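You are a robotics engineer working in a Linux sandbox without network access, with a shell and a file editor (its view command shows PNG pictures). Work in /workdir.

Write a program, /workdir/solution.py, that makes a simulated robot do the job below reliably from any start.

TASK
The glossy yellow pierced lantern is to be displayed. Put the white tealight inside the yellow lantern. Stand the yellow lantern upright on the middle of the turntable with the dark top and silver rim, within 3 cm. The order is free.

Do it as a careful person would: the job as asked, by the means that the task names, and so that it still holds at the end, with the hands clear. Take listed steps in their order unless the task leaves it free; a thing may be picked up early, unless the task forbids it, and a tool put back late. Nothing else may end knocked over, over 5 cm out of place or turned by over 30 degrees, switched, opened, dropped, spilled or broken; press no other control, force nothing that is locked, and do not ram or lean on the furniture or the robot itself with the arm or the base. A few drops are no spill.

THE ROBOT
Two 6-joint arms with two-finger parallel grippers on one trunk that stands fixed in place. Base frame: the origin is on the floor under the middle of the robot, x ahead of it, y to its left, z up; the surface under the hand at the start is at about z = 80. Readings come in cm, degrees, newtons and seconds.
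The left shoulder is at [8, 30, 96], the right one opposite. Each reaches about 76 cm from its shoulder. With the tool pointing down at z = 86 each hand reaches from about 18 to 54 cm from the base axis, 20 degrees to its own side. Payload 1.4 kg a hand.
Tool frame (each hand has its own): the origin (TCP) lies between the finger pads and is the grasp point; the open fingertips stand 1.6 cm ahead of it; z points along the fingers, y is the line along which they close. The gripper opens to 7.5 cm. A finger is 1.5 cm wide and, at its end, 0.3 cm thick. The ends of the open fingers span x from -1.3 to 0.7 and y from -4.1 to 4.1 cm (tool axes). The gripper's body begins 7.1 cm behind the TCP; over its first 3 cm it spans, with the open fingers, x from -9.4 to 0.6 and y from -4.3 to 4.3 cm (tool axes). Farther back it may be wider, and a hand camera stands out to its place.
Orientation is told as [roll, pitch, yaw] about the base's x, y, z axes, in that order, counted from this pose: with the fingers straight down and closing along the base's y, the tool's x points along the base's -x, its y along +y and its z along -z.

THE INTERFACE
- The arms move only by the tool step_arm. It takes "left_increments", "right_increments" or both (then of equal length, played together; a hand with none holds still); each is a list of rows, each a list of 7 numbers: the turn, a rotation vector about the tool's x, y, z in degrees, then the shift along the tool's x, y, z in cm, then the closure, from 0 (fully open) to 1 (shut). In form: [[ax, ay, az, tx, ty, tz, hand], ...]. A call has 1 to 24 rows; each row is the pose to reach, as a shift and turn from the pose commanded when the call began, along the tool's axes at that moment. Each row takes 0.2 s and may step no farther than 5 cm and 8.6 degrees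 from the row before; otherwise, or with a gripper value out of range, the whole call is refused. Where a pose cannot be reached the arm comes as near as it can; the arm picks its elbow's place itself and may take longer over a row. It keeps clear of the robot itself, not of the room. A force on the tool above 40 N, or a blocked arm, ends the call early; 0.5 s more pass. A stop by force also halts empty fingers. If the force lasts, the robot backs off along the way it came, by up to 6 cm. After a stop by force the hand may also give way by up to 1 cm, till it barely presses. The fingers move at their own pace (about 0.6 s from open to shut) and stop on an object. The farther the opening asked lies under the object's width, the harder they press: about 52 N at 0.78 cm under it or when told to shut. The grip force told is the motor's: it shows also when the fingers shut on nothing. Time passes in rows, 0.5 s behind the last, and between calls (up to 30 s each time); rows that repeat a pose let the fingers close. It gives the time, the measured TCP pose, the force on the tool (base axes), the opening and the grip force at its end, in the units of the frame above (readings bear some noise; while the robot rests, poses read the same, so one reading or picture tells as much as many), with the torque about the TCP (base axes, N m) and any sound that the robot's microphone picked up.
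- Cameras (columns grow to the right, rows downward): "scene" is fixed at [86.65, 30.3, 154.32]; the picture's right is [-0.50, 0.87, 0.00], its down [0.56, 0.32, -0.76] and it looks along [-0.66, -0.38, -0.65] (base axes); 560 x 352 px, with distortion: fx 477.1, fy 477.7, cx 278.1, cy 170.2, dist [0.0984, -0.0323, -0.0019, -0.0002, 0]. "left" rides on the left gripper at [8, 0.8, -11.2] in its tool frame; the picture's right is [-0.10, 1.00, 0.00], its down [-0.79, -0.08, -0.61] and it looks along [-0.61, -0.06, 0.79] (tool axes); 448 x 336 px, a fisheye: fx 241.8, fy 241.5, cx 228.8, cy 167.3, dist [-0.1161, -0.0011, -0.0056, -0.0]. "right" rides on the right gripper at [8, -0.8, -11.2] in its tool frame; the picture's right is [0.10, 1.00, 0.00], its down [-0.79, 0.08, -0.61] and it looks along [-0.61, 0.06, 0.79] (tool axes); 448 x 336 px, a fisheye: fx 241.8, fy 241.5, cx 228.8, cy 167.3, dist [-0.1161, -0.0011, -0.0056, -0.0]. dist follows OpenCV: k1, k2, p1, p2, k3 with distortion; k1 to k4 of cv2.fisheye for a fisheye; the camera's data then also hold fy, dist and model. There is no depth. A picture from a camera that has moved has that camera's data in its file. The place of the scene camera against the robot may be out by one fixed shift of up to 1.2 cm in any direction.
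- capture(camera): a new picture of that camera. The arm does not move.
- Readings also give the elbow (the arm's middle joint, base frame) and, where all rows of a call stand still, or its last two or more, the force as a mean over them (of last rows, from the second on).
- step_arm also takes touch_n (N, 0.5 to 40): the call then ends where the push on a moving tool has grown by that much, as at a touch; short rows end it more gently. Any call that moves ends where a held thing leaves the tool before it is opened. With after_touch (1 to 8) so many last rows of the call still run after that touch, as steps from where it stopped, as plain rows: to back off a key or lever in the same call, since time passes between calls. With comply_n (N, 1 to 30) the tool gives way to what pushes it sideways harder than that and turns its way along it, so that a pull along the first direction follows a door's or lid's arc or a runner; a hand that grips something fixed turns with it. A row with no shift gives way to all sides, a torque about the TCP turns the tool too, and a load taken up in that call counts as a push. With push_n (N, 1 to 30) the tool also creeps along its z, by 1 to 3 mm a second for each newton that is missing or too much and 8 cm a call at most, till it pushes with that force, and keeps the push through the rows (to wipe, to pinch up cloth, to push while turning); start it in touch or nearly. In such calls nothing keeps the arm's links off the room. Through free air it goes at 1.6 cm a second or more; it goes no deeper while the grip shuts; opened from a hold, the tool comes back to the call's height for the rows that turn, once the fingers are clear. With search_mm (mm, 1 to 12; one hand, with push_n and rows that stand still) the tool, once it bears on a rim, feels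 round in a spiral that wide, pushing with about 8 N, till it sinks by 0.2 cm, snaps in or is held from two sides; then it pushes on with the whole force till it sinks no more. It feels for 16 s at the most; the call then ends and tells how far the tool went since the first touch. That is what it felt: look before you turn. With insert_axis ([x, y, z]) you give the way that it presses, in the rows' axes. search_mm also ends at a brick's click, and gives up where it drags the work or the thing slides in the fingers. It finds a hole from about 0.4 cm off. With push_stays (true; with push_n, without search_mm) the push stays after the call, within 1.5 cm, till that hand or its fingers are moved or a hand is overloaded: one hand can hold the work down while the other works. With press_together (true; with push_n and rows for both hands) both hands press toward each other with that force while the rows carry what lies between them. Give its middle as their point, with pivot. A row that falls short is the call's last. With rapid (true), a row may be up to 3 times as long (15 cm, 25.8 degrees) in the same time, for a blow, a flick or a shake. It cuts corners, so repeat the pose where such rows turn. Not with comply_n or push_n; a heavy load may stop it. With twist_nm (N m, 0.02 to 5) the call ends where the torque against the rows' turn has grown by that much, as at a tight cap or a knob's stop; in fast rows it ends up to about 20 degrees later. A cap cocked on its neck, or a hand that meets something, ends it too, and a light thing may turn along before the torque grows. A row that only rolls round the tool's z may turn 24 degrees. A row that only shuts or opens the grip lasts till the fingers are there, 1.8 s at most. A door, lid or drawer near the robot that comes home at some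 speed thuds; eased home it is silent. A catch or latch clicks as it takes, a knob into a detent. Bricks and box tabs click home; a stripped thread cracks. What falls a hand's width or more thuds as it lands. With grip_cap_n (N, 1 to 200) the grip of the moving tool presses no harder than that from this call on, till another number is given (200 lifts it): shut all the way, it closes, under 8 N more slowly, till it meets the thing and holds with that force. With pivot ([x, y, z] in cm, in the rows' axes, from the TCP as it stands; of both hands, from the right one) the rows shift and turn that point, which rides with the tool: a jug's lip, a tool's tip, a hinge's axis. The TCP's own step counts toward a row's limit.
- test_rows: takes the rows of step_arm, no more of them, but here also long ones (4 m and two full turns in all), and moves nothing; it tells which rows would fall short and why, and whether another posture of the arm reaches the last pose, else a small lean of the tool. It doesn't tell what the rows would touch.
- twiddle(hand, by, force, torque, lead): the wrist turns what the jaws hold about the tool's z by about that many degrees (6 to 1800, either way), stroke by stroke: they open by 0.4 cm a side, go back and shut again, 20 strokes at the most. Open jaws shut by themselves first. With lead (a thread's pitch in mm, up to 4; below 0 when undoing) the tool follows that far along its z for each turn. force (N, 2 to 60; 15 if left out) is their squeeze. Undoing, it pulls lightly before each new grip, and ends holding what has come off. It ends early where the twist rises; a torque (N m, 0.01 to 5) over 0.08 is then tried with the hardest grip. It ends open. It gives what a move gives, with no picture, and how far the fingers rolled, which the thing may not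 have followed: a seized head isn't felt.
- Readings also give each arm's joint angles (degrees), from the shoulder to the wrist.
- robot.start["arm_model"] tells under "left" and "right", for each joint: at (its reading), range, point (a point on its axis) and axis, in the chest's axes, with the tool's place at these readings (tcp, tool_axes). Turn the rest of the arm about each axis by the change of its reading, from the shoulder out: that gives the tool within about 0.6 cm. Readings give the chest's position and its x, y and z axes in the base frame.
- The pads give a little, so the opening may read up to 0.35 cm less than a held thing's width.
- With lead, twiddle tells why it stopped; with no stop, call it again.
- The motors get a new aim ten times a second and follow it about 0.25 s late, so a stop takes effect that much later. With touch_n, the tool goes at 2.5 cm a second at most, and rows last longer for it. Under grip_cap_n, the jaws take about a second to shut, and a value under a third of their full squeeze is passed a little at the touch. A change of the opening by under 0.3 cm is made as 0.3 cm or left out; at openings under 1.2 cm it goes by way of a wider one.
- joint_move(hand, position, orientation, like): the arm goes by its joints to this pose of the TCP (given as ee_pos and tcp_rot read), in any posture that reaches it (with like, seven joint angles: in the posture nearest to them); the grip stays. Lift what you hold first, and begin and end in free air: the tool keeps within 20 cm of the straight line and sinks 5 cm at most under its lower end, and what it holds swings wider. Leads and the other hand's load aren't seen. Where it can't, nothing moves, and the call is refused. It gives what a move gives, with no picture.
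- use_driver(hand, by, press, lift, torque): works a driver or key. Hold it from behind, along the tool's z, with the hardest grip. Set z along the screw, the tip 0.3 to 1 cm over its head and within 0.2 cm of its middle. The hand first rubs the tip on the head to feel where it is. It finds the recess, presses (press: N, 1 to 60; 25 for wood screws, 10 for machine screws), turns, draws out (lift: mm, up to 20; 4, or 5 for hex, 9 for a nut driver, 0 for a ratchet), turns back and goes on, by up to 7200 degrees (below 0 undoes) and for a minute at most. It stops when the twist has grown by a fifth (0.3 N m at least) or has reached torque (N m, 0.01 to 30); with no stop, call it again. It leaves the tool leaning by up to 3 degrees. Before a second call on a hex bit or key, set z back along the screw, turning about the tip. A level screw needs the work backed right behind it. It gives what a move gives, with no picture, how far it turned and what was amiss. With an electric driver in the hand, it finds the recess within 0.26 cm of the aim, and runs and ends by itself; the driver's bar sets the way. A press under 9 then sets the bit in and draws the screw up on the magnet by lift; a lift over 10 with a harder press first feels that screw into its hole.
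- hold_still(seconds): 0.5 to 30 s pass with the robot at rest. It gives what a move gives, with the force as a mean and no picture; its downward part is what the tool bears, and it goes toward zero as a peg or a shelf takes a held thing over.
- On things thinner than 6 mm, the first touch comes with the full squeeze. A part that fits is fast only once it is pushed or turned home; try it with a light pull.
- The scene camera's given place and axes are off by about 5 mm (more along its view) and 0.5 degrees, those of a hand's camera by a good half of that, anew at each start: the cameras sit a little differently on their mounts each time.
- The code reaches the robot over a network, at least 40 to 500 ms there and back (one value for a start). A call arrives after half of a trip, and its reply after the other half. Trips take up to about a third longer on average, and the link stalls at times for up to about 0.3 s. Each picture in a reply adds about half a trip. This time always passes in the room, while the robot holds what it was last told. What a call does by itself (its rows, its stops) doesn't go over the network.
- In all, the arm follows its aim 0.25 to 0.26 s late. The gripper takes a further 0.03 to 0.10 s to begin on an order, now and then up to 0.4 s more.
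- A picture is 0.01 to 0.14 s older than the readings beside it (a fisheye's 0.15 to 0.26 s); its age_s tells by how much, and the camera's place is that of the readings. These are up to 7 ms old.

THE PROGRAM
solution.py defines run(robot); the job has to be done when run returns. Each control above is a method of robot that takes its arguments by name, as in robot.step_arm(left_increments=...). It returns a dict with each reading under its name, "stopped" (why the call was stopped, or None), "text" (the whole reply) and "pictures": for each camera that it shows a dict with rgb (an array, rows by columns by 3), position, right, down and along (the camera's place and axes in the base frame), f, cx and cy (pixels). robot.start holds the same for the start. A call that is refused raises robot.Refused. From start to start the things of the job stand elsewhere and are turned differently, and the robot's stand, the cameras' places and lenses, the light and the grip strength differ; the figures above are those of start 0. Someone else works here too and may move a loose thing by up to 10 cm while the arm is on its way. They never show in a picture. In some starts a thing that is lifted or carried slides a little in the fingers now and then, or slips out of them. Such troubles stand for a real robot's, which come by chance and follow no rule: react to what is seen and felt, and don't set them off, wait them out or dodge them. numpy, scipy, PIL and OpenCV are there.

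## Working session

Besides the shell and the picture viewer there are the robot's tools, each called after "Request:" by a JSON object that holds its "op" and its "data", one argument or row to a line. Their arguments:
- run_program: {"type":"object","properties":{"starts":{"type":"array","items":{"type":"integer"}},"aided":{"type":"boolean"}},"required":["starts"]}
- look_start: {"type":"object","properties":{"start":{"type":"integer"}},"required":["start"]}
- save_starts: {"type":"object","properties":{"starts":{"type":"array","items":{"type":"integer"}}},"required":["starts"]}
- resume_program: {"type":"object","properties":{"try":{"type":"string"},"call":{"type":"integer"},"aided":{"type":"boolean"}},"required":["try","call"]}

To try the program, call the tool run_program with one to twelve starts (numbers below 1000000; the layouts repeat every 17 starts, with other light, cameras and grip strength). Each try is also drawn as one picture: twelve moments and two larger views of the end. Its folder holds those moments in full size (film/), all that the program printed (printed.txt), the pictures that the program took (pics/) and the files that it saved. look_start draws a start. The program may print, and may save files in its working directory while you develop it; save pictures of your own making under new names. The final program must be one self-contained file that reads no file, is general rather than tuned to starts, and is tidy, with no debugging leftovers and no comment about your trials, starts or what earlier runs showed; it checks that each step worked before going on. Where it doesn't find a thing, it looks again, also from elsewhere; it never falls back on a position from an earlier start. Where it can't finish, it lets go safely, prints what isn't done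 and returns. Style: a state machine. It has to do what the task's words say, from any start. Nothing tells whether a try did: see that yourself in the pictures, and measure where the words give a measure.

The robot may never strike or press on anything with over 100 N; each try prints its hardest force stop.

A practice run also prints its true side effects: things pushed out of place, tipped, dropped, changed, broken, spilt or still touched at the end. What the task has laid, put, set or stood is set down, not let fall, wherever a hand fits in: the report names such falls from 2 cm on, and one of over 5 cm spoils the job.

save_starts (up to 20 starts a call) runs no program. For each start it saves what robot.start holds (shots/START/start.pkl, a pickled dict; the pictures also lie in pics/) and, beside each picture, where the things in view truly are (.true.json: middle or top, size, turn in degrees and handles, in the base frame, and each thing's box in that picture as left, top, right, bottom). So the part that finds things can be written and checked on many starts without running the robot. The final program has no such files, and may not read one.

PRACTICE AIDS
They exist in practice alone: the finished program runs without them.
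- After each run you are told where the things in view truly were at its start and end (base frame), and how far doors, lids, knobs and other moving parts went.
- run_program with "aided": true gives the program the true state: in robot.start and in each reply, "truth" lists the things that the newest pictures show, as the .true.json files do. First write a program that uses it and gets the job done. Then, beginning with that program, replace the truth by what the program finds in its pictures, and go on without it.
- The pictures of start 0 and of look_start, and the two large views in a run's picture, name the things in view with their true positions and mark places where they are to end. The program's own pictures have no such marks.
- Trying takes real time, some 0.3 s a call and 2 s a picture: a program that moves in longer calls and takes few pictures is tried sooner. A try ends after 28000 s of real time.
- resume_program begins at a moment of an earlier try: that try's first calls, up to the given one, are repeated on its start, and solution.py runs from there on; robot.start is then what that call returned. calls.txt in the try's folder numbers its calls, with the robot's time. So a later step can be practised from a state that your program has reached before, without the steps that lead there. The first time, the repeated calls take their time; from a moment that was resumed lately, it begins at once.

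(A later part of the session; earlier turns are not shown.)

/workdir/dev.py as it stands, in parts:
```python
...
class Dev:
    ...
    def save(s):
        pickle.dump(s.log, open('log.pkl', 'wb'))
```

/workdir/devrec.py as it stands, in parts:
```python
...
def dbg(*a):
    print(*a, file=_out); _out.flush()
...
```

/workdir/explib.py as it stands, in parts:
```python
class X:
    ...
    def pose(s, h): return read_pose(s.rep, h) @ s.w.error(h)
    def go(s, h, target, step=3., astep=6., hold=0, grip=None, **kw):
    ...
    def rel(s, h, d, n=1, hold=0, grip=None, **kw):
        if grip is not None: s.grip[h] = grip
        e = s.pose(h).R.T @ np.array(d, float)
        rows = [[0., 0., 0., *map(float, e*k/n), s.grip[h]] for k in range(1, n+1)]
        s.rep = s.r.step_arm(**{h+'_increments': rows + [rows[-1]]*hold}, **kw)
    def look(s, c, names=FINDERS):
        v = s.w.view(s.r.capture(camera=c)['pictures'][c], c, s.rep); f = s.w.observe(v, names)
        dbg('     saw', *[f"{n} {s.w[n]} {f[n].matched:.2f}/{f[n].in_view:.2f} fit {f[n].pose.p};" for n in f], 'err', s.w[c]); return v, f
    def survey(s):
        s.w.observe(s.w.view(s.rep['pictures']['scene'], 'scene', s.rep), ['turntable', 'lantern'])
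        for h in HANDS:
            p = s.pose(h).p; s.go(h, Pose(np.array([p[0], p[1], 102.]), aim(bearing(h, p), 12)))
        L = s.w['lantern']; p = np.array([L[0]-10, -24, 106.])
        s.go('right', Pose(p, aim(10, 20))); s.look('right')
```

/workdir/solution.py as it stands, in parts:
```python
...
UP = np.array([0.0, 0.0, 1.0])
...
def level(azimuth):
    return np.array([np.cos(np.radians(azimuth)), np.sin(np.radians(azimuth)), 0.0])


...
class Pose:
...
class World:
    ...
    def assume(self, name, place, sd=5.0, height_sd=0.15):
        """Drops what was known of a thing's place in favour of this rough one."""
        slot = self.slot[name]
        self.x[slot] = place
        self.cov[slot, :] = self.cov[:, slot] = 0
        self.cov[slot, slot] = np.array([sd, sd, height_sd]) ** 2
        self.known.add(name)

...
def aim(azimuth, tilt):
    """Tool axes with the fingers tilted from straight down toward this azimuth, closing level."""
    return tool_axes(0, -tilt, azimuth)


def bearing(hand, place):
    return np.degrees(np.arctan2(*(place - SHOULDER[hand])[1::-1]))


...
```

```bash
cd /workdir && cat src/b_vision.py src/c_world.py data.py zoom.py; ls runs/005_start3 runs/005_start3/pics
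```

```text
# ---------------------------------------------------------------- pictures

class View:
    """A picture with its camera model and the mask of the pixels that show the room."""

    def __init__(self, picture):
        self.rgb = cv2.GaussianBlur(picture["rgb"].astype(np.float32), (0, 0), 0.6)
        red, green, blue = np.moveaxis(self.rgb, -1, 0)
        self.grey = self.rgb.mean(-1)
        self.log_grey = np.log(self.grey + 8)
        self.yellowness = (red + green) / 2 - blue
        self.yellow = ((green - blue > 0.5 * green + 4) & (red > 1.08 * green)).astype(np.uint8)
        self.tint = (self.rgb.max(-1) - self.rgb.min(-1)) / (self.rgb.max(-1) + 15)
        axes = np.array([picture["right"], picture["down"], picture["along"]], float).T
        self.pose = Pose(np.array(picture["position"], float), Rotation.from_matrix(axes).as_matrix())
        self.focal = np.array([picture["f"], picture.get("fy", picture["f"])], float)
        self.centre = np.array([picture["cx"], picture["cy"]], float)
        self.dist = np.array(picture.get("dist", np.zeros(5)), float)
        self.fisheye = picture.get("model") == "fisheye"
        self.usable = np.zeros(self.grey.shape, np.uint8)
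        self.usable[2:-2, 2:-2] = 1
        if self.fisheye:
            rows, cols = np.indices(self.grey.shape)
            self.usable[np.hypot(cols - self.centre[0], rows - self.centre[1]) > 0.49 * cols.shape[1]] = 0

    def at(self, pose):
        view = copy.copy(self)
        view.pose = pose
        return view

    def _pixels(self, q):
        k = self.dist
        if self.fisheye:
            radius = np.hypot(q[..., 0], q[..., 1]) + 1e-12
            angle = np.minimum(np.arctan2(radius, q[..., 2]), 1.35)
            a2 = angle ** 2
            xy = q[..., :2] * (angle * (1 + a2 * (k[0] + a2 * (k[1] + a2 * (k[2] + a2 * k[3])))) / radius)[..., None]
        else:
            x, y = np.moveaxis(q[..., :2] / np.maximum(q[..., 2:], 1e-3), -1, 0)
            r2 = np.minimum(x * x + y * y, 1.5)
            gain = 1 + r2 * (k[0] + r2 * (k[1] + r2 * k[4]))
            xy = np.stack([x * gain + 2 * k[2] * x * y + k[3] * (r2 + 2 * x * x),
                           y * gain + 2 * k[3] * x * y + k[2] * (r2 + 2 * y * y)], -1)
        return xy * self.focal + self.centre

    def project(self, points):
        return self._pixels((np.asarray(points, float) - self.pose.p) @ self.pose.R)

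    def rays(self, pixels):
        wanted = (np.asarray(pixels, float) - self.centre) / self.focal
        xy = wanted.copy()
        for _ in range(20):
            radius = np.linalg.norm(xy, axis=-1, keepdims=True) + 1e-12
            q = np.concatenate([xy * np.sin(radius) / radius, np.cos(radius)] if self.fisheye
                               else [xy, np.ones_like(radius)], -1)
            xy = xy + wanted - (self._pixels(q) - self.centre) / self.focal
        return unit(q) @ self.pose.R.T

    def on_plane(self, pixels, z):
        ray = self.rays(pixels)
        return self.pose.p + ray * ((z - self.pose.p[2]) / np.minimum(ray[..., 2:], -1e-3))

    def shows(self, pixels):
        return sample(self.usable, pixels, cv2.INTER_NEAREST, cv2.BORDER_CONSTANT) > 0

    def hide(self, points, margin=3):
        """Masks out what the convex body with these corners covers."""
        cover = np.zeros_like(self.usable)
        cv2.fillConvexPoly(cover, cv2.convexHull(self.project(points).round().astype(np.int32)), 1)
        self.usable[cv2.dilate(cover, np.ones((2 * margin + 1,) * 2, np.uint8)) > 0] = 0

    def from_above(self, low, high, z, cell):
        """A grid on a level plane and the pixels that show it."""
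        x, y = np.meshgrid(np.arange(low[0], high[0], cell), np.arange(low[1], high[1], cell), indexing="ij")
        grid = np.stack([x, y, np.full_like(x, z)], -1)
        return grid, self.project(grid)


def sample(image, pixels, method=cv2.INTER_CUBIC, border=cv2.BORDER_REPLICATE):
    table = np.clip(pixels, -1e4, 1e4).astype(np.float32).reshape(-1, pixels.shape[-2], 2)
    values = cv2.remap(image, table, None, method, borderMode=border)
    return values.reshape(pixels.shape[:-1] + image.shape[2:])


def find_edges(view, image, pixels, normals, reach):
    """Searches along the normals for a fall of the image's value (any change, if it has colours).

    Gives the edges' pixels and their strengths.
    """
    offsets = np.arange(-reach - 1, reach + 1.01, 0.5)
    lines = pixels[:, None] + offsets[:, None] * normals[:, None]
    along = (normals[:, ::-1] * [1, -1])[:, None]
    values = sum(sample(image, lines + k * along) for k in (-1, 0, 1)) / 3
    fall = values[:, :-2] - values[:, 2:]
    if fall.ndim == 3:
        fall = np.linalg.norm(fall, axis=-1)
    before, here, after = fall[:, :-2], fall[:, 1:-1], fall[:, 2:]
    offsets = offsets[2:-2]
    peak = (here > before) & (here >= after) & (here > 0) & view.shows(lines)[:, 2:-2]
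    merit = np.where(peak, np.sqrt(np.abs(here)) * np.exp(-(offsets / reach) ** 2), 0)
    best = np.arange(len(pixels)), merit.argmax(1)
    a, b, c = before[best], here[best], after[best]
    offset = offsets[best[1]] + np.clip(0.25 * (a - c) / np.minimum(a - 2 * b + c, -1e-6), -0.5, 0.5)
    return pixels + offset[:, None] * normals, np.where(peak[best], b, 0)


def robust_fit(misfit, start, mean, information, softness, rounds=4):
    """Gauss-Newton with a Cauchy loss and a Gaussian prior; gives the estimate and its information."""
    x = np.array(start, float)
    for _ in range(rounds):
        r = misfit(x)
        jacobian = np.stack([(misfit(x + 1e-3 * e) - r) / 1e-3 for e in np.eye(len(x))], 1)
        weighted = jacobian.T / (1 + (r / softness) ** 2)
        total = information + weighted @ jacobian
        x -= np.linalg.solve(total, weighted @ r + information @ (x - mean))
    return x, total


def camera_mount(view, opening):
    """The shift of a hand camera on its mount, told by the fingers' outline; the view is in tool axes."""
    pieces = [(0, 5), (1, 5), (2, 3), (3, 3), (4, 1), (6, 3), (7, 4), (8, 5)]
    points, ways = [], []
    for side, outline in zip((1, -1), both_fingers(FINGER_OUTLINE, opening)):
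        for i, count in pieces:
            for part in (np.arange(count) + 0.5) / count:
                points.append(outline[i] + part * (outline[i + 1] - outline[i]))
                ways.append(side * (outline[i + 1] - outline[i]))
    points, ways, shift = np.array(points), np.array(ways), np.zeros(3)
    for reach in (12, 8, 5, 3, 2):
        pixels = view.project(points - shift)
        normals = unit(view.project(points - shift + 0.01 * ways) - pixels)[:, ::-1] * [-1, 1]
        edges, strength = find_edges(view, -view.log_grey, pixels, normals, reach)
        found = strength > 0.05
        shift, _ = robust_fit(lambda s: ((view.project(points - s) - edges) * normals).sum(1)[found],
                              shift, np.zeros(3), np.eye(3) / 0.3 ** 2, max(0.4, reach / 4))
    return shift


@dataclass
class Shape:
    """A convex thing, as its outline is found in a picture."""
    points: np.ndarray
    samples: int
    image: str
    contrast: float

    def outline(self, eye):
        """Evenly spaced points of the silhouette; the eye is given in the thing's own frame."""
        ahead = unit(self.points.mean(0) - eye)
        across = unit(np.cross(ahead, [0.3, 0.5, 0.81]))
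        q = self.points - eye
        flat = np.stack([q @ across, q @ np.cross(ahead, across)], -1) / np.maximum(q @ ahead, 0.3)[:, None]
        corners = ConvexHull(flat, qhull_options="QJ").vertices
        corners = np.r_[corners, corners[0]]
        length = np.r_[0, np.cumsum(np.linalg.norm(np.diff(np.arctan(flat[corners]), axis=0), axis=1))]
        marks = (np.arange(self.samples) + 0.5) * length[-1] / self.samples
        return np.stack([np.interp(marks, length, self.points[corners, i]) for i in range(3)], -1)


SHAPES = {"lantern": Shape(solid(LANTERN_PROFILE), 90, "yellowness", 5.0),
          "tealight": Shape(ring(WAX_R, WAX_H), 36, "log_grey", 0.012),
          "turntable": Shape(solid(PLATTER_PROFILE), 120, "rgb", 7.0)}


@dataclass
class Sighting:
    """A shape fitted to a picture, with the edges that bear it out."""
    pose: Pose
    points: np.ndarray
    edges: np.ndarray
    normals: np.ndarray
    in_view: float
    matched: float

    def misfit(self, view, pose):
        return ((view.project(pose.carry(self.points)) - self.edges) * self.normals).sum(1)


def fit_shape(view, shape, guess, reaches, height_sd=1.5, tilt_sd=3.0):
    """Fits a thing's place and tilt to the edges near its expected outline."""
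    def placed(x):
        return Pose(guess.p + x[:3], guess.R @ turn([x[3], x[4], 0]))

    information = np.diag(np.array([10.0, 10.0, height_sd, tilt_sd, tilt_sd]) ** -2)
    x = np.zeros(5)
    for reach in reaches:
        pose = placed(x)
        points = shape.outline(pose.inverse().carry(view.pose.p))
        pixels = view.project(pose.carry(points))
        normals = unit(np.roll(pixels, -1, 0) - np.roll(pixels, 1, 0))[:, ::-1] * [1, -1]
        normals *= np.sign(((pixels - pixels.mean(0)) * normals).sum())
        edges, strength = find_edges(view, getattr(view, shape.image), pixels, normals, reach)
        shown = view.shows(pixels)
        found = shown & (strength > shape.contrast)
        seen = Sighting(pose, points[found], edges[found], normals[found], shown.mean(), 0.0)
        if found.sum() < 6:
            return seen
        x, _ = robust_fit(lambda v: seen.misfit(view, placed(v)), x, np.zeros(5), information,
                          max(0.5, reach / 4), rounds=3)
    seen.pose = placed(x)
    seen.matched = (np.abs(seen.misfit(view, seen.pose)) < 1.0).sum() / shape.samples
    return seen


def pixels_per_cm(view, place):
    return view.focal[0] / np.linalg.norm(place - view.pose.p)


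def narrowing(reach):
    """Search widths in pixels, from this one down."""
    return [r for r in (20, 13, 9, 6, 4) if r <= reach] + [3, 2, 2]


def upright(place):
    return Pose(np.array(place, float), np.eye(3))


def peaks(score, count, apart):
    """The cells of the highest local maxima."""
    local = (score == cv2.dilate(score, np.ones((apart, apart), np.uint8))) & (score > 0)
    cells = np.argwhere(local)
    return [tuple(c) for c in cells[np.argsort(-score[local])[:count]]]


def shifted(image, offset):
    """The image's values at this offset from each cell."""
    matrix = np.array([[1, 0, offset[1]], [0, 1, offset[0]]], np.float32)
    return cv2.warpAffine(image, matrix, image.shape[::-1], flags=cv2.INTER_LINEAR | cv2.WARP_INVERSE_MAP)


def find_lantern(view, low, high, z):
    """The lantern standing at this height: the yellow patch that has its outline and size."""
    mask = cv2.morphologyEx(view.yellow * view.usable, cv2.MORPH_CLOSE, np.ones((5, 5), np.uint8))
    best = None
    for contour in cv2.findContours(mask, cv2.RETR_EXTERNAL, cv2.CHAIN_APPROX_SIMPLE)[0]:
        hull = cv2.moments(cv2.convexHull(contour))
        if hull["m00"] < 120:
            continue
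        middle = view.on_plane(np.array([hull["m10"], hull["m01"]]) / hull["m00"], z + LANTERN_H / 2)
        scale = pixels_per_cm(view, middle)
        if (middle[:2] < low).any() or (middle[:2] > high).any() or hull["m00"] < 15 * scale ** 2:
            continue
        for offset in [np.zeros(3)] + [3 * level(a) for a in range(0, 360, 60)]:
            guess = upright([*(middle + offset)[:2], z])
            seen = fit_shape(view, SHAPES["lantern"], guess, narrowing(2.5 * scale))
            if best is None or seen.matched > best.matched:
                best = seen
            if best.matched > 0.7:
                break
    return best if best and best.matched > max(0.3, 0.45 * best.in_view) else None


def find_turntable(view, low, high, z):
    """The turntable: the one large circle at the platter's height."""
    cell, radius = 0.5, PLATTER_PROFILE[0][0] + 0.2
    grid, pixels = view.from_above(low - radius - 2, high + radius + 2, z + PLATTER_H, cell)
    shown = cv2.erode(view.shows(pixels).astype(np.uint8), np.ones((5, 5), np.uint8))
    top = cv2.GaussianBlur(sample(view.log_grey, pixels), (0, 0), 0.8)
    gx, gy = np.gradient(top)
    size = np.hypot(gx, gy) + 1e-6
    weight = shown * np.minimum(size / 0.05, 1) / size ** 2
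    n = int(radius / cell) + 4
    x, y = np.mgrid[-n:n + 1, -n:n + 1] * cell
    band = np.exp(-((np.hypot(x, y) - radius) / 0.7) ** 2)
    band /= band.sum() * (x * x + y * y + 1e-6)
    score = sum(cv2.filter2D((weight * field).astype(np.float32), -1, band * kernel, borderType=cv2.BORDER_CONSTANT)
                for field, kernel in ((gx * gx - gy * gy, x * x - y * y), (2 * gx * gy, 2 * x * y)))
    score[((grid[..., :2] < low) | (grid[..., :2] > high)).any(-1)] = 0
    fits = [fit_shape(view, SHAPES["turntable"], upright([*grid[c][:2], z]),
                      narrowing(pixels_per_cm(view, grid[c]))) for c in peaks(score, 4, 3)]
    best = max(fits, key=lambda seen: seen.matched, default=None)
    return best if best and best.matched > max(0.35, 0.55 * best.in_view) else None


def find_tealight(view, low, high, z):
    """The tealight: a small, plain, pale disc with a sharp dark outline, on a ground of its own shade."""
    cell = 0.2
    grid, pixels = view.from_above(low - 3, high + 3, z + WAX_H, cell)
    shown = view.shows(pixels).astype(np.float32)
    top = sample(view.log_grey, pixels)
    tinted = (sample(view.tint, pixels) > 0.3).astype(np.float32)
    middle = cv2.GaussianBlur(top, (0, 0), 0.6 / cell)
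    score, count = np.zeros_like(top), np.zeros_like(top)
    for way in ring(1 / cell, 0, 24):
        core, wax, near, far, ground = (shifted(top, r * way) for r in (0.8, 1.35, 1.8, 2.05, 2.7))
        usable = shifted(shown, 1.35 * way) * shifted(shown, 2.05 * way)
        sharp = np.clip((wax - np.minimum(near, far) - 1.5 * np.abs(core - wax)) / 0.07, -1, 1)
        uneven = np.clip(np.abs(wax - middle) / 0.1 - 0.5, 0, 1)
        alien = 0.7 * np.clip(np.abs(ground - middle) / 0.3 - 1, 0, 1) * shifted(shown, 2.7 * way)
        score += usable * (sharp - uneven - alien - shifted(tinted, way) - shifted(tinted, 2.3 * way))
        count += usable
    score = score / np.maximum(count, 20)
    score[middle < np.percentile(view.log_grey[view.usable > 0], 90) - 1.0] = 0
    score[((grid[..., :2] < low) | (grid[..., :2] > high)).any(-1)] = 0
    best, best_merit = None, 1.3
    for c in peaks(score, 4, 9):
        seen = fit_shape(view, SHAPES["tealight"], upright([*grid[c][:2], z]),
                         narrowing(0.3 * pixels_per_cm(view, grid[c])), height_sd=1.0, tilt_sd=1.0)
        seen.score = score[c]
        if score[c] > 0.5 and score[c] + seen.matched > best_merit:
            best, best_merit = seen, score[c] + seen.matched
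    return best


FINDERS = {"turntable": find_turntable, "lantern": find_lantern, "tealight": find_tealight}


# ---------------------------------------------------------------- what is known of the room

class World:
    """A Kalman filter over the things' places and the errors of the scene camera and of both hands.

    A camera's or hand's error is a turn and a shift along its own axes. A thing's place is its foot's middle.
    """
    WORKSPACE = np.array([20.0, -60.0]), np.array([75.0, 45.0])

    def __init__(self, start):
        names = [("scene", 6), ("right", 6), ("left", 6), ("turntable", 3), ("lantern", 3), ("tealight", 3)]
        ends = np.cumsum([size for _, size in names])
        self.slot = {name: np.arange(end - size, end) for (name, size), end in zip(names, ends)}
        self.x = np.zeros(ends[-1])
        self.cov = np.diag(np.array([0.5] * 3 + [0.8] * 3 + [1.5, 2.5, 3.5, 0.6, 0.5, 0.6] * 2 + [20, 20, 0.15] * 3) ** 2)
        self.known = set()
        self.posture = {hand: read_pose(start, hand) for hand in HANDS}
        self.mount = {}
        for name in FINDERS:
            self.x[self.slot[name][2]] = TABLE_Z
        for hand in HANDS:
            view = View(start["pictures"][hand])
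            in_tool = self.posture[hand].inverse() @ view.pose
            self.mount[hand] = in_tool.shifted(camera_mount(view.at(in_tool), start[hand + "_gripper_width"]))

    def __getitem__(self, name):
        return self.x[self.slot[name]].copy()

    def error(self, name, values=None):
        values = self[name] if values is None else values
        return Pose(values[3:], turn(values[:3]))

    def assume(self, name, place, sd=5.0, height_sd=0.15):
        """Drops what was known of a thing's place in favour of this rough one."""
        slot = self.slot[name]
        self.x[slot] = place
        self.cov[slot, :] = self.cov[:, slot] = 0
        self.cov[slot, slot] = np.array([sd, sd, height_sd]) ** 2
        self.known.add(name)

    def forget(self, name):
        self.assume(name, [*self[name][:2], TABLE_Z], sd=20.0)
        self.known.discard(name)

    def view(self, picture, camera, reply):
        """The picture with its camera where it is believed to be, and the hand's own parts masked out."""
        view = View(picture)
        view.camera, view.read, view.mount = camera, view.pose, upright(np.zeros(3))
        if camera in HANDS:
            view.read, view.mount = read_pose(reply, camera), self.mount[camera]
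            self._drift(camera, view.read)
            own = view.at(view.mount)
            for part in (FINGER_OUTLINE[2:9], FINGER_ROOT):
                for corners in both_fingers(part, reply[camera + "_gripper_width"]):
                    own.hide(corners)
            own.hide([[x, y, z] for x in (0.9, -9) for y in (-5, 5) for z in (-6.1, -12)])
        view.pose = view.read @ self.error(camera) @ view.mount
        return view

    def _drift(self, hand, pose):
        """A hand's error changes a little with its posture."""
        last, self.posture[hand] = self.posture[hand], pose
        way = np.linalg.norm(pose.p - last.p) + 0.3 * np.linalg.norm(turn_between(last.R, pose.R))
        slot = self.slot[hand]
        self.cov[slot, slot] += np.array([0.5, 0.5, 0.4, 0.2, 0.2, 0.2]) ** 2 * min(0.1 + way / 20, 1.5)

    def observe(self, view, names, within=14.0):
        """Looks for these things, learns from those it finds and gives their sightings."""
        found = {}
        for name in names:
            place = self[name]
            low, high = (place[:2] - within, place[:2] + within) if name in self.known else self.WORKSPACE
            seen = FINDERS[name](view, low, high, place[2])
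            if seen:
                if name not in self.known or self._surprise(view, name, seen) > 4.0:
                    self.assume(name, [*seen.pose.p[:2], place[2]])
                found[name] = seen
        if found:
            self.learn(view, found)
        return found

    def _surprise(self, view, name, seen):
        """By how many standard deviations the bearing of a sighting differs from the expected one."""
        middle = SHAPES[name].points.mean(0)
        slots = np.r_[self.slot[view.camera], self.slot[name]]

        def pixel(x):
            return view.at(view.read @ self.error(view.camera, x[:6]) @ view.mount).project(x[6:] + middle)

        x = self.x[slots]
        jacobian = np.stack([(pixel(x + 1e-3 * e) - pixel(x)) / 1e-3 for e in np.eye(len(x))], 1)
        floor = 0.15 * pixels_per_cm(view, seen.pose.p) + 1
        spread = jacobian @ self.cov[np.ix_(slots, slots)] @ jacobian.T + floor ** 2 * np.eye(2)
        miss = view.project(seen.pose.carry(middle)) - pixel(x)
        return np.sqrt(miss @ np.linalg.solve(spread, miss))

    def learn(self, view, found):
        slots = np.concatenate([self.slot[name] for name in (view.camera, *found)])
        pixel_sd = 2.0

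        def misfit(x):
            moved = view.at(view.read @ self.error(view.camera, x[:6]) @ view.mount)
            return np.concatenate([seen.misfit(moved, upright(place)) for seen, place
                                   in zip(found.values(), x[6:].reshape(-1, 3))]) / pixel_sd

        mean, information = self.x[slots], np.linalg.inv(self.cov[np.ix_(slots, slots)])
        x, _ = robust_fit(misfit, mean, mean, information, 5.0, rounds=3)
        x, total = robust_fit(misfit, x, mean, information, 0.8 / pixel_sd)
        gain = self.cov[:, slots] @ information
        self.x += gain @ (x - mean)
        self.cov += gain @ (np.linalg.inv(total) - self.cov[np.ix_(slots, slots)]) @ gain.T
        view.pose = view.read @ self.error(view.camera) @ view.mount


import pickle, json, time, sys, glob
from zoom import sheet
import os
exec(''.join(open('src/'+f).read() for f in ['a_geometry.py','b_vision.py','c_world.py']))
np.set_printoptions(precision=2, suppress=True, linewidth=200)
NM={'lantern':'pierced lantern','tealight':'tealight','turntable':'turntable base'}
def truth(s):
    T={}
    for c in ['scene','left','right']:
        for t in json.load(open(f'shots/{s}/pics/000_{c}.true.json'))['things']: T.setdefault(t['name'],t)
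    return {n:np.array(T[NM[n]]['centre'][:2]+[80.]) for n in NM}
def calibrated(st,T,seq):
    """views with camera errors learnt from the true lantern and turntable"""
    w=World(st); out=[]
    for n in NM: w.assume(n,T[n],sd=.05,height_sd=.05)
    for rnd in range(2):
        for cam,pic,rep in seq:
            v=w.view(pic,cam,rep); w.observe(v,['turntable','lantern'])
            for n in NM: w.assume(n,T[n],sd=.05,height_sd=.05)
            if rnd: out.append(v)
    return out
def dataset():
    if os.path.exists('my/ds.pkl'): return pickle.load(open('my/ds.pkl','rb'))
    D=[]
    def pack(tag,T,seq,st):
        for (cam,pic,rep),v in zip(seq,calibrated(st,T,seq)): D.append((tag,cam,pic,v.pose.p,v.pose.R,v.usable,T))
    for s in range(37):
        st=pickle.load(open(f'shots/{s}/start.pkl','rb'))
        pack(f's{s}',truth(s),[(c,st['pictures'][c],st) for c in ('scene','right')],st)
    for run in sorted(glob.glob('runs/003_*')):
        L=pickle.load(open(run+'/log.pkl','rb')); s=int(run.split('start')[1])
        pack(f'r{s}',truth(s),[(t.split()[1],r['pictures'][t.split()[1]],rep) for t,r,rep in L if t.startswith('cap')],L[0][1])
    pickle.dump(D,open('my/ds.pkl','wb')); return D
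def mkview(d):
    v=View(d[2]); v.pose=Pose(d[3],d[4]); v.usable=d[5]; return v
from geo import *
import pickle, sys
from PIL import Image
def virt(c,P,half,n=440):
    d=np.array(P,float)-c.p; D=np.linalg.norm(d); d/=D
    r=np.cross(d,[0,0,1.]); r/=np.linalg.norm(r); dn=np.cross(d,r)
    g=np.linspace(-half,half,n); X,Y=np.meshgrid(g,g)
    uv=c.project(np.array(P)+X[...,None]*r+Y[...,None]*dn).astype(np.float32)
    return cv2.remap(c.rgb,uv[...,0],uv[...,1],cv2.INTER_CUBIC)
def sheet(ims,k,name='my/a.png'):
    ims=list(ims)
    while len(ims)%k: ims.append(ims[0]*0)
    Image.fromarray(np.vstack([np.hstack(ims[i:i+k]) for i in range(0,len(ims),k)])).save(name)
runs/005_start3:
calls.txt
dev.txt
film
film.png
log.pkl
pics
printed.txt
solution.py

runs/005_start3/pics:
000_left.json
000_left.png
000_right.json
000_right.png
000_scene.json
000_scene.png
004_right.json
004_right.png
007_right.json
007_right.png
010_right.json
010_right.png
015_right.json
015_right.png
018_right.json
018_right.png
020_right.json
020_right.png
024_right.json
024_right.png
027_right.json
027_right.png
031_right.json
031_right.png
032_scene.json
032_scene.png
036_right.json
036_right.png
037_scene.json
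037_scene.png
040_right.json
040_right.png
041_scene.json
041_scene.png
043_right.json
043_right.png
044_scene.json
044_scene.png
048_right.json
048_right.png
050_right.json
050_right.png
052_right.json
052_right.png
```

```bash
cd /workdir && cat > /tmp/m.py <<'E'
from PIL import Image
import numpy as np
fs=['027_right','031_right','036_right','043_right','048_right','050_right']
ims=[np.array(Image.open(f'runs/005_start3/pics/{f}.png').convert('RGB')) for f in fs]
Image.fromarray(np.vstack([np.hstack(ims[:3]),np.hstack(ims[3:])])).save('my/a.png')
E
python3 /tmp/m.py
```

```text
(no output)
```

View /workdir/my/a.png

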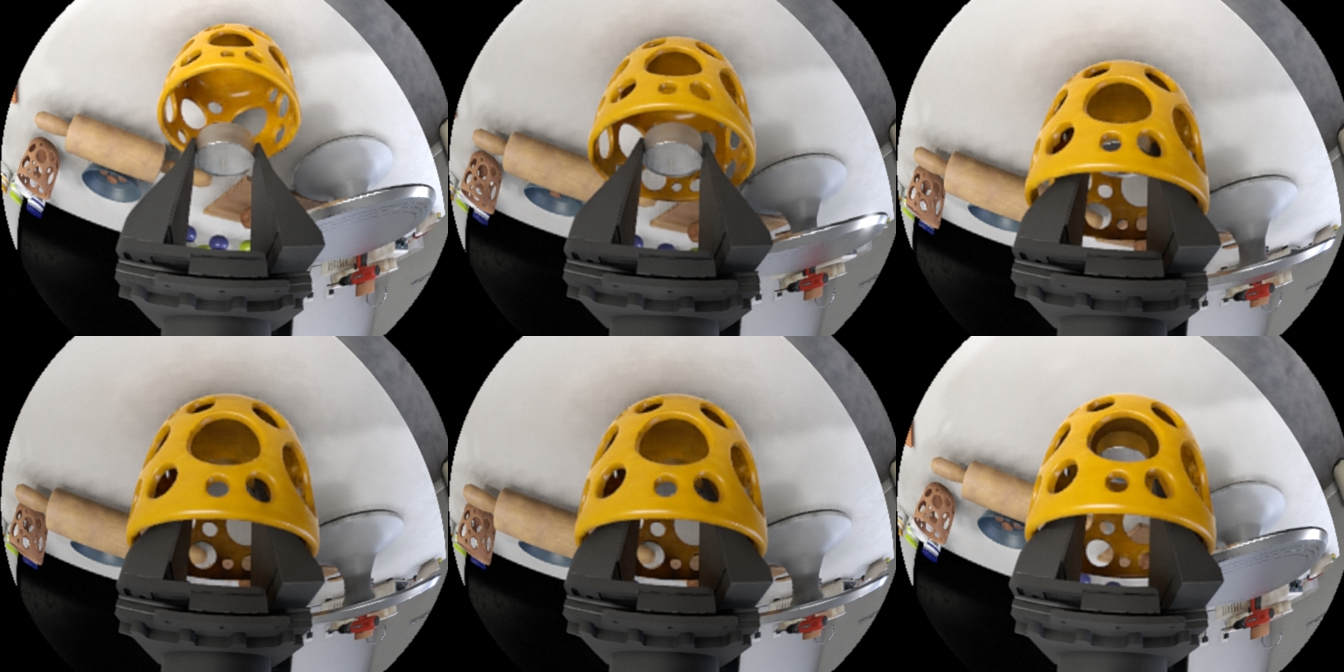

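View /workdir/runs/005_start3/film.png

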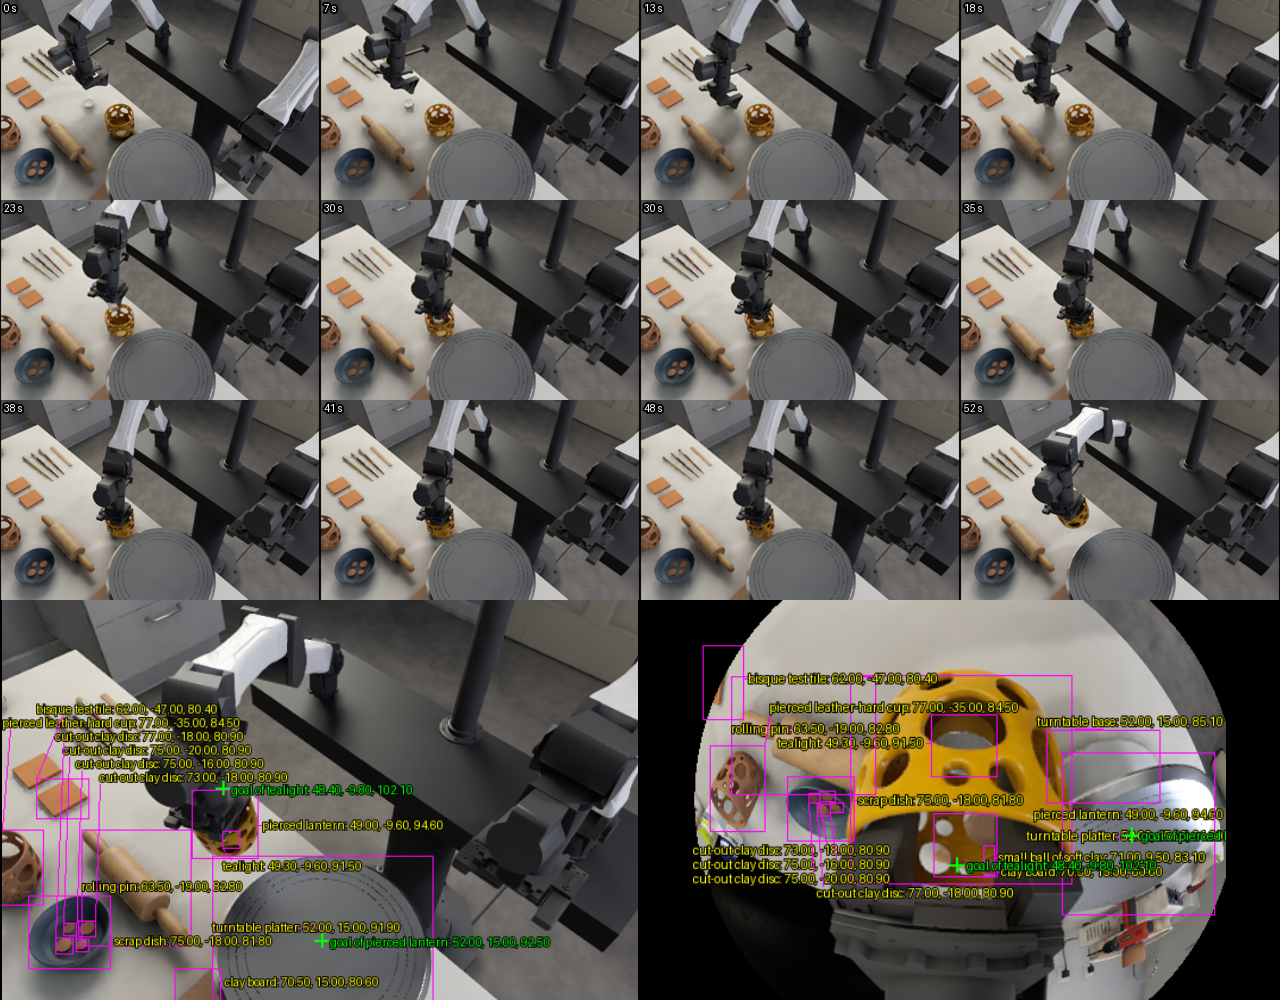

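```bash
cd /workdir && cat > exp3.py <<'E'
def run(robot):
    x = X(robot); w = x.w; h = 'right'; x.survey()
    def tl():
        c = [t for t in x.rep['truth'] if t['name'] == 'pierced lantern'][0]['centre']; return np.array([c[0], c[1], 80.])
    w.assume('lantern', tl(), sd=.05, height_sd=.03)
    az = bearing(h, w['lantern']); res = []
    cl = lambda o: 1 - o/7.5
    for tilt in (12, 20, 28, 36):
        R = aim(az, tilt)
        x.go(h, Pose(tl() - 4*level(az) + [0, 0, 17], R), grip=cl(1.6)); w.assume('lantern', tl(), sd=.05, height_sd=.03); x.look(h, ['lantern'])
        x.go(h, Pose(tl() + [0, 0, 11], R)); x.go(h, Pose(tl() + [0, 0, 11], R)); x.look(h, ['lantern'])
        base = (tilt - 20) * 0.07
        for depth in (3.6, 4.4, 5.2):
            for off in (0.3, 1.1, 1.9):
                T = Pose(tl() + (off + base)*level(az) + [0, 0, 8.9 - depth], R)
                x.go(h, T, step=1, hold=1); x.go(h, T, step=1, hold=1)
                L0 = tl(); p0 = x.pose(h)
                x.rel(h, [0, 0, 0], hold=4, grip=cl(5.6), grip_cap_n=15)
                L1 = tl(); p1 = x.pose(h); wd = x.rep['right_gripper_width']
                side = np.cross(UP, level(az))
                dbg('PROBE', tilt, depth, off + base, 'before off %.2f side %.2f depth %.2f' % ((p0.p-L0)@level(az), (p0.p-L0)@side, 88.9-p0.p[2]), 'after off %.2f side %.2f depth %.2f' % ((p1.p-L1)@level(az), (p1.p-L1)@side, 88.9-p1.p[2]), 'w', wd, 'F', x.rep['right_force'], 'moved', L1-L0)
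                res.append((tilt, p1.p, p1.R, L1, wd))
                x.rel(h, [0, 0, 0], hold=3, grip=cl(1.6))
        x.go(h, Pose(tl() + [0, 0, 12], R))
    _pk.dump(res, open('probe.pkl', 'wb'))
E
cat src/[a-d]_*.py explib.py exp3.py devrec.py > solution.py
```

```text
(no output)
```

Request:
{"op": "run_program", "data": {
  "starts": [3],
  "aided": true
}}

```text
start 3: the program ran to its end; ended at 409 s after 172 calls; force stops 0; side effects: lantern is still touched; picture: runs/006_start3/film.png
truly, at the start (base frame, cm): tealight middle [47.9, -28.5, 80.8], turned -33.0 degrees; pierced lantern middle [46.1, -11.1, 84.5], turned -131.0 degrees; top of the turntable top [52.0, 15.0, 92.5], turned -90.0 degrees; turntable platter middle [52.0, 15.0, 91.9], turned to -0.0 degrees (shut 0.0, open 90.0); turntable base middle [52.0, 15.0, 85.1], turned -90.0 degrees; rolling pin middle [63.5, -19.0, 82.8], turned -90.0 degrees; bisque test tile middle [62.0, -47.0, 80.4], turned -90.0 degrees; stirring stick middle [40.0, -61.0, 80.2], turned -92.0 degrees; liner brush middle [48.3, -61.0, 80.5], turned -89.0 degrees; mop brush middle [45.0, -61.0, 80.5], turned -92.0 degrees; bisque test tile middle [62.0, -57.0, 80.4], turned -90.0 degrees; round brush middle [51.6, -61.0, 80.5], turned -86.0 degrees; cut-out clay disc middle [73.0, -18.0, 80.9], turned -90.0 degrees; cut-out clay disc middle [75.0, -20.0, 80.9], turned -90.0 degrees; pierced leather-hard cup middle [77.0, -35.0, 84.5], turned -50.0 degrees; scrap dish middle [75.0, -18.0, 81.8], turned -90.0 degrees
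truly, at the end (base frame, cm): tealight middle [47.9, -28.5, 80.8], turned -33.0 degrees; pierced lantern middle [53.4, -6.0, 88.4], turned -132.0 degrees; top of the turntable top [52.0, 15.0, 92.5], turned -90.0 degrees; rolling pin middle [63.5, -19.0, 82.8], turned -90.0 degrees; turntable platter middle [52.0, 15.0, 91.9], turned to -0.0 degrees (shut 0.0, open 90.0); turntable base middle [52.0, 15.0, 85.1], turned -90.0 degrees; cut-out clay disc middle [73.0, -18.0, 80.9], turned -90.0 degrees; cut-out clay disc middle [75.0, -16.0, 80.9], turned -90.0 degrees; scrap dish middle [75.0, -18.0, 81.8], turned -90.0 degrees; cut-out clay disc middle [75.0, -20.0, 80.9], turned -90.0 degrees; cut-out clay disc middle [77.0, -18.0, 80.9], turned -90.0 degrees; clay board middle [70.5, 15.0, 80.6], turned -88.0 degrees; large ball of soft clay middle [70.0, 21.0, 83.4]; pierced leather-hard cup middle [77.0, -35.0, 84.5], turned -50.0 degrees; bisque test tile middle [62.0, -47.0, 80.4], turned -90.0 degrees; wooden rib middle [68.0, 37.3, 80.3], turned -20.0 degrees
truly, parts that move: turntable platter turns from 0 (shut) to 90 (open) degrees: -0 at the start, -0 to -0 on the way, -0 at the end
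```

```bash
cd /workdir && grep -E "PROBE|saw" runs/006_start3/dev.txt | cut -c1-220; tail -12 runs/006_start3/dev.txt | cut -c1-250
```

```text
     saw turntable [52.67 15.03 80.14] 0.68/0.86 fit [53.39 15.2  81.05]; lantern [ 46.49 -11.11  79.9 ] 1.00/1.00 fit [ 47.07 -10.91  80.64]; tealight [ 48.06 -28.37  80.  ] 0.92/1.00 fit [ 48.91 -28.16  80.49]; err [-0
     saw lantern [ 46.1 -11.1  80. ] 0.88/0.88 fit [ 46.1  -10.54  79.74]; err [ 0.08  1.3   0.07  0.45 -0.56  0.15]
     saw lantern [ 46.1 -11.1  80. ] 0.83/0.87 fit [ 46.03 -10.99  79.96]; err [-0.07  1.48 -0.13  0.36 -0.71  0.13]
PROBE 12 3.6 -0.26000000000000006 before off -0.11 side 0.04 depth 3.50 after off -0.57 side 0.02 depth 3.46 w 3.74 F [-1.4, -1.0, 2.4] moved [0.4 0.1 0. ]
PROBE 12 3.6 0.54 before off -0.28 side 0.02 depth 3.62 after off -0.45 side 0.05 depth 3.20 w 3.97 F [0.9, 0.4, 3.1] moved [0.6 0.3 0. ]
PROBE 12 3.6 1.3399999999999999 before off 0.51 side -0.00 depth 3.67 after off 0.15 side 0.15 depth 3.53 w 3.02 F [0.6, 0.1, 2.0] moved [0.4 0.1 0. ]
PROBE 12 4.4 -0.26000000000000006 before off -0.35 side 0.06 depth 4.53 after off -0.28 side -0.03 depth 4.48 w 1.64 F [0.7, 0.8, 0.9] moved [0.  0.1 0. ]
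PROBE 12 4.4 0.54 before off 0.28 side -0.14 depth 4.26 after off 0.25 side -0.16 depth 4.18 w 2.02 F [1.5, 0.6, 0.9] moved [0.1 0.  0. ]
PROBE 12 4.4 1.3399999999999999 before off 0.69 side -0.06 depth 4.46 after off 0.66 side -0.05 depth 4.42 w 1.95 F [2.3, 0.2, 0.3] moved [0.1 0.  0. ]
PROBE 12 5.2 -0.26000000000000006 before off 0.50 side 0.15 depth 4.79 after off 0.57 side 0.08 depth 4.70 w 1.64 F [1.7, -0.1, 0.9] moved [0. 0. 0.]
PROBE 12 5.2 0.54 before off 0.52 side 0.00 depth 4.85 after off 0.58 side 0.07 depth 4.69 w 1.66 F [-0.7, 0.0, 0.9] moved [0.2 0.  0. ]
PROBE 12 5.2 1.3399999999999999 before off 0.55 side -0.03 depth 4.90 after off 0.48 side -0.04 depth 4.68 w 1.66 F [0.8, -0.8, 1.7] moved [0. 0. 0.]
     saw err [-0.07  1.48 -0.13  0.36 -0.71  0.13]
     saw err [-0.07  1.48 -0.13  0.36 -0.71  0.13]
PROBE 20 3.6 0.3 before off 0.81 side -0.05 depth 3.51 after off 0.78 side -0.05 depth 3.55 w 1.68 F [-1.1, -0.6, -0.1] moved [0. 0. 0.]
PROBE 20 3.6 1.1 before off 0.82 side 0.05 depth 3.66 after off 0.81 side -0.02 depth 3.64 w 1.7 F [-3.6, -1.8, -1.5] moved [0.  0.1 0. ]
PROBE 20 3.6 1.9 before off 0.76 side 0.00 depth 3.48 after off 0.76 side 0.02 depth 3.49 w 1.7 F [-0.5, -0.9, -0.6] moved [0. 0. 0.]
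PROBE 20 4.4 0.3 before off 0.81 side -0.04 depth 4.56 after off 0.78 side -0.04 depth 4.61 w 1.72 F [1.0, -0.5, -0.7] moved [0. 0. 0.]
PROBE 20 4.4 1.1 before off 0.79 side 0.00 depth 4.26 after off 0.83 side 0.01 depth 4.25 w 1.74 F [-3.6, -2.1, -1.9] moved [0. 0. 0.]
PROBE 20 4.4 1.9 before off 0.81 side -0.03 depth 4.36 after off 0.73 side 0.01 depth 4.37 w 1.74 F [-2.2, -1.6, -0.6] moved [0.1 0.  0. ]
PROBE 20 5.2 0.3 before off 0.81 side 0.08 depth 4.79 after off 0.81 side 0.05 depth 4.76 w 1.76 F [0.0, 0.3, 0.6] moved [0. 0. 0.]
PROBE 20 5.2 1.1 before off 0.74 side -0.02 depth 4.85 after off 0.76 side -0.03 depth 4.71 w 1.78 F [-0.3, -0.6, 1.1] moved [0. 0. 0.]
PROBE 20 5.2 1.9 before off 0.82 side -0.02 depth 5.19 after off 0.85 side 0.02 depth 5.04 w 1.64 F [1.1, 0.6, 0.6] moved [0. 0. 0.]
     saw lantern [ 45.5 -10.9  80. ] 0.98/1.00 fit [ 45.66 -10.83  80.34]; err [-0.08  1.9  -0.15  0.57 -0.69  0.33]
     saw lantern [ 45.5 -10.9  80. ] 0.90/0.91 fit [ 45.43 -10.81  79.86]; err [-0.22  2.19 -0.31  0.42 -0.8   0.26]
PROBE 28 3.6 0.8600000000000001 before off 0.84 side -0.03 depth 3.81 after off 0.99 side 0.12 depth 2.31 w 5.08 F [-1.5, -0.7, 5.6] moved [0.7 0.3 0. ]
PROBE 28 3.6 1.6600000000000001 before off 1.35 side -0.04 depth 3.70 after off 0.73 side 0.12 depth 3.20 w 3.99 F [-2.9, -1.4, 3.0] moved [0.8 0.3 0. ]
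PROBE 28 3.6 2.46 before off 1.54 side -0.16 depth 3.58 after off 0.83 side -0.13 depth 3.09 w 4.16 F [-0.9, -0.2, 3.1] moved [0.9 0.4 0. ]
PROBE 28 4.4 0.8600000000000001 before off 0.71 side -0.02 depth 4.53 after off 0.70 side -0.12 depth 4.51 w 2.33 F [-3.1, -1.5, 2.0] moved [0.  0.1 0. ]
PROBE 28 4.4 1.6600000000000001 before off 1.16 side 0.05 depth 4.43 after off 0.98 side 0.09 depth 4.42 w 2.31 F [-3.7, -2.0, 0.4] moved [0.2 0.1 0. ]
PROBE 28 4.4 2.46 before off 1.18 side -0.14 depth 4.34 after off 1.00 side -0.12 depth 4.31 w 2.44 F [-5.5, -2.4, -0.3] moved [0.2 0.1 0. ]
PROBE 28 5.2 0.8600000000000001 before off 0.95 side 0.01 depth 4.97 after off 0.82 side -0.05 depth 4.98 w 1.91 F [-1.1, -0.2, 3.2] moved [0.1 0.1 0. ]
PROBE 28 5.2 1.6600000000000001 before off 0.95 side -0.03 depth 5.25 after off 0.88 side -0.08 depth 5.15 w 1.6 F [-0.1, -0.2, -0.5] moved [0.1 0.  0. ]
PROBE 28 5.2 2.46 before off 0.86 side 0.04 depth 5.22 after off 0.89 side -0.01 depth 5.11 w 1.62 F [-0.8, 0.1, 0.8] moved [0. 0. 0.]
     saw err [-0.22  2.19 -0.31  0.42 -0.8   0.26]
     saw err [-0.22  2.19 -0.31  0.42 -0.8   0.26]
PROBE 36 3.6 1.4200000000000002 before off 1.05 side -0.11 depth 3.59 after off 1.15 side -0.05 depth 3.64 w 1.64 F [0.6, 0.3, -0.5] moved [-0.1 -0.1  0. ]
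PROBE 36 3.6 2.22 before off 1.11 side 0.02 depth 3.62 after off 1.11 side -0.06 depth 3.60 w 1.66 F [-3.2, -2.2, -2.4] moved [0.  0.1 0. ]
PROBE 36 3.6 3.02 before off 1.04 side -0.06 depth 3.68 after off 1.08 side -0.04 depth 3.66 w 1.68 F [-4.2, -2.8, -1.6] moved [0. 0. 0.]
PROBE 36 4.4 1.4200000000000002 before off 1.09 side 0.02 depth 4.40 after off 1.09 side -0.07 depth 4.38 w 1.68 F [-3.7, -2.0, -1.7] moved [0.  0.1 0. ]
PROBE 36 4.4 2.22 before off 1.06 side 0.03 depth 4.33 after off 1.06 side -0.03 depth 4.32 w 1.7 F [-2.1, -1.0, -0.9] moved [0. 0. 0.]
PROBE 36 4.4 3.02 before off 1.12 side 0.04 depth 4.40 after off 1.11 side -0.04 depth 4.38 w 1.72 F [-4.7, -2.4, -2.8] moved [0.  0.1 0. ]
PROBE 36 5.2 1.4200000000000002 before off 1.13 side -0.03 depth 4.63 after off 1.13 side -0.05 depth 4.73 w 1.74 F [-2.5, -1.5, 2.4] moved [0. 0. 0.]
PROBE 36 5.2 2.22 before off 1.10 side 0.03 depth 4.78 after off 1.11 side 0.01 depth 4.70 w 1.74 F [-0.3, -0.5, 0.2] moved [0. 0. 0.]
PROBE 36 5.2 3.02 before off 1.15 side -0.09 depth 4.90 after off 1.18 side -0.05 depth 4.72 w 1.76 F [-0.8, -0.7, -0.7] moved [0. 0. 0.]
166 r 5 [0.   0.   0.   0.25] {'grip_cap_n': 15} -> [54.0, -4.82, 84.67] [0.0, -38.9, 25.0] F [-0.3, -0.5, 0.2] w 1.74 0.1   t 395.6 tea[47.9, -28.5, 80.8]/0 lan[53.2, -6.1, 84.8]/5
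PROBE 36 5.2 2.22 before off 1.10 side 0.03 depth 4.78 after off 1.11 side 0.01 depth 4.70 w 1.74 F [-0.3, -0.5, 0.2] moved [0. 0. 0.]
167 r 4 [0.   0.   0.   0.79]  -> [54.0, -4.82, 84.67] [0.0, -38.9, 25.0] F [0.3, -0.3, 0.3] w 1.74 0.1   t 397.1 tea[47.9, -28.5, 80.8]/0 lan[53.2, -6.1, 84.8]/5
168 r 3 [-1.18 -0.01  1.6   0.79]  -> [55.71, -4.06, 84.57] [0.0, -38.8, 24.8] F [-7.1, -3.8, 4.9] w 1.76 0.0   t 398.3 tea[47.9, -28.5, 80.8]/0 lan[54.9, -5.2, 84.7]/5
     miss [-0.03 -0.04  0.4 ] [ 0.05 -0.61  0.03]
169 r 2 [0.21 0.03 0.35 0.79]  -> [55.79, -3.99, 84.47] [0.0, -37.9, 24.9] F [-6.2, -4.8, 4.5] w 1.76 0.1   t 399.4 tea[47.9, -28.5, 80.8]/0 lan[54.9, -5.2, 84.7]/4
     miss [0.04 0.02 0.3 ] [-0.02  0.29 -0.04]
170 r 5 [0.   0.   0.   0.25] {'grip_cap_n': 15} -> [55.8, -3.94, 84.64] [-0.1, -38.0, 24.9] F [-0.8, -0.7, -0.7] w 1.76 0.2   t 406.7 tea[47.9, -28.5, 80.8]/0 lan[54.9, -5.2, 84.7]/4
PROBE 36 5.2 3.02 before off 1.15 side -0.09 depth 4.90 after off 1.18 side -0.05 depth 4.72 w 1.76 F [-0.8, -0.7, -0.7] moved [0. 0. 0.]
171 r 4 [0.   0.   0.   0.79]  -> [55.8, -3.94, 84.64] [-0.1, -38.0, 24.9] F [-0.1, 0.1, -0.4] w 1.76 0.1   t 408.1 tea[47.9, -28.5, 80.8]/0 lan[54.9, -5.2, 84.7]/4
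172 r 3 [-3.89  0.03 -6.89  0.79]  -> [54.19, -4.77, 88.37] [-0.3, -34.0, 25.2] F [-0.3, 0.3, -4.7] w 1.76 0.0   t 409.4 tea[47.9, -28.5, 80.8]/0 lan[53.4, -6.0, 88.4]/0
     miss [-0.55 -0.38 -4.08] [ 0.1   4.2  -0.28]
```

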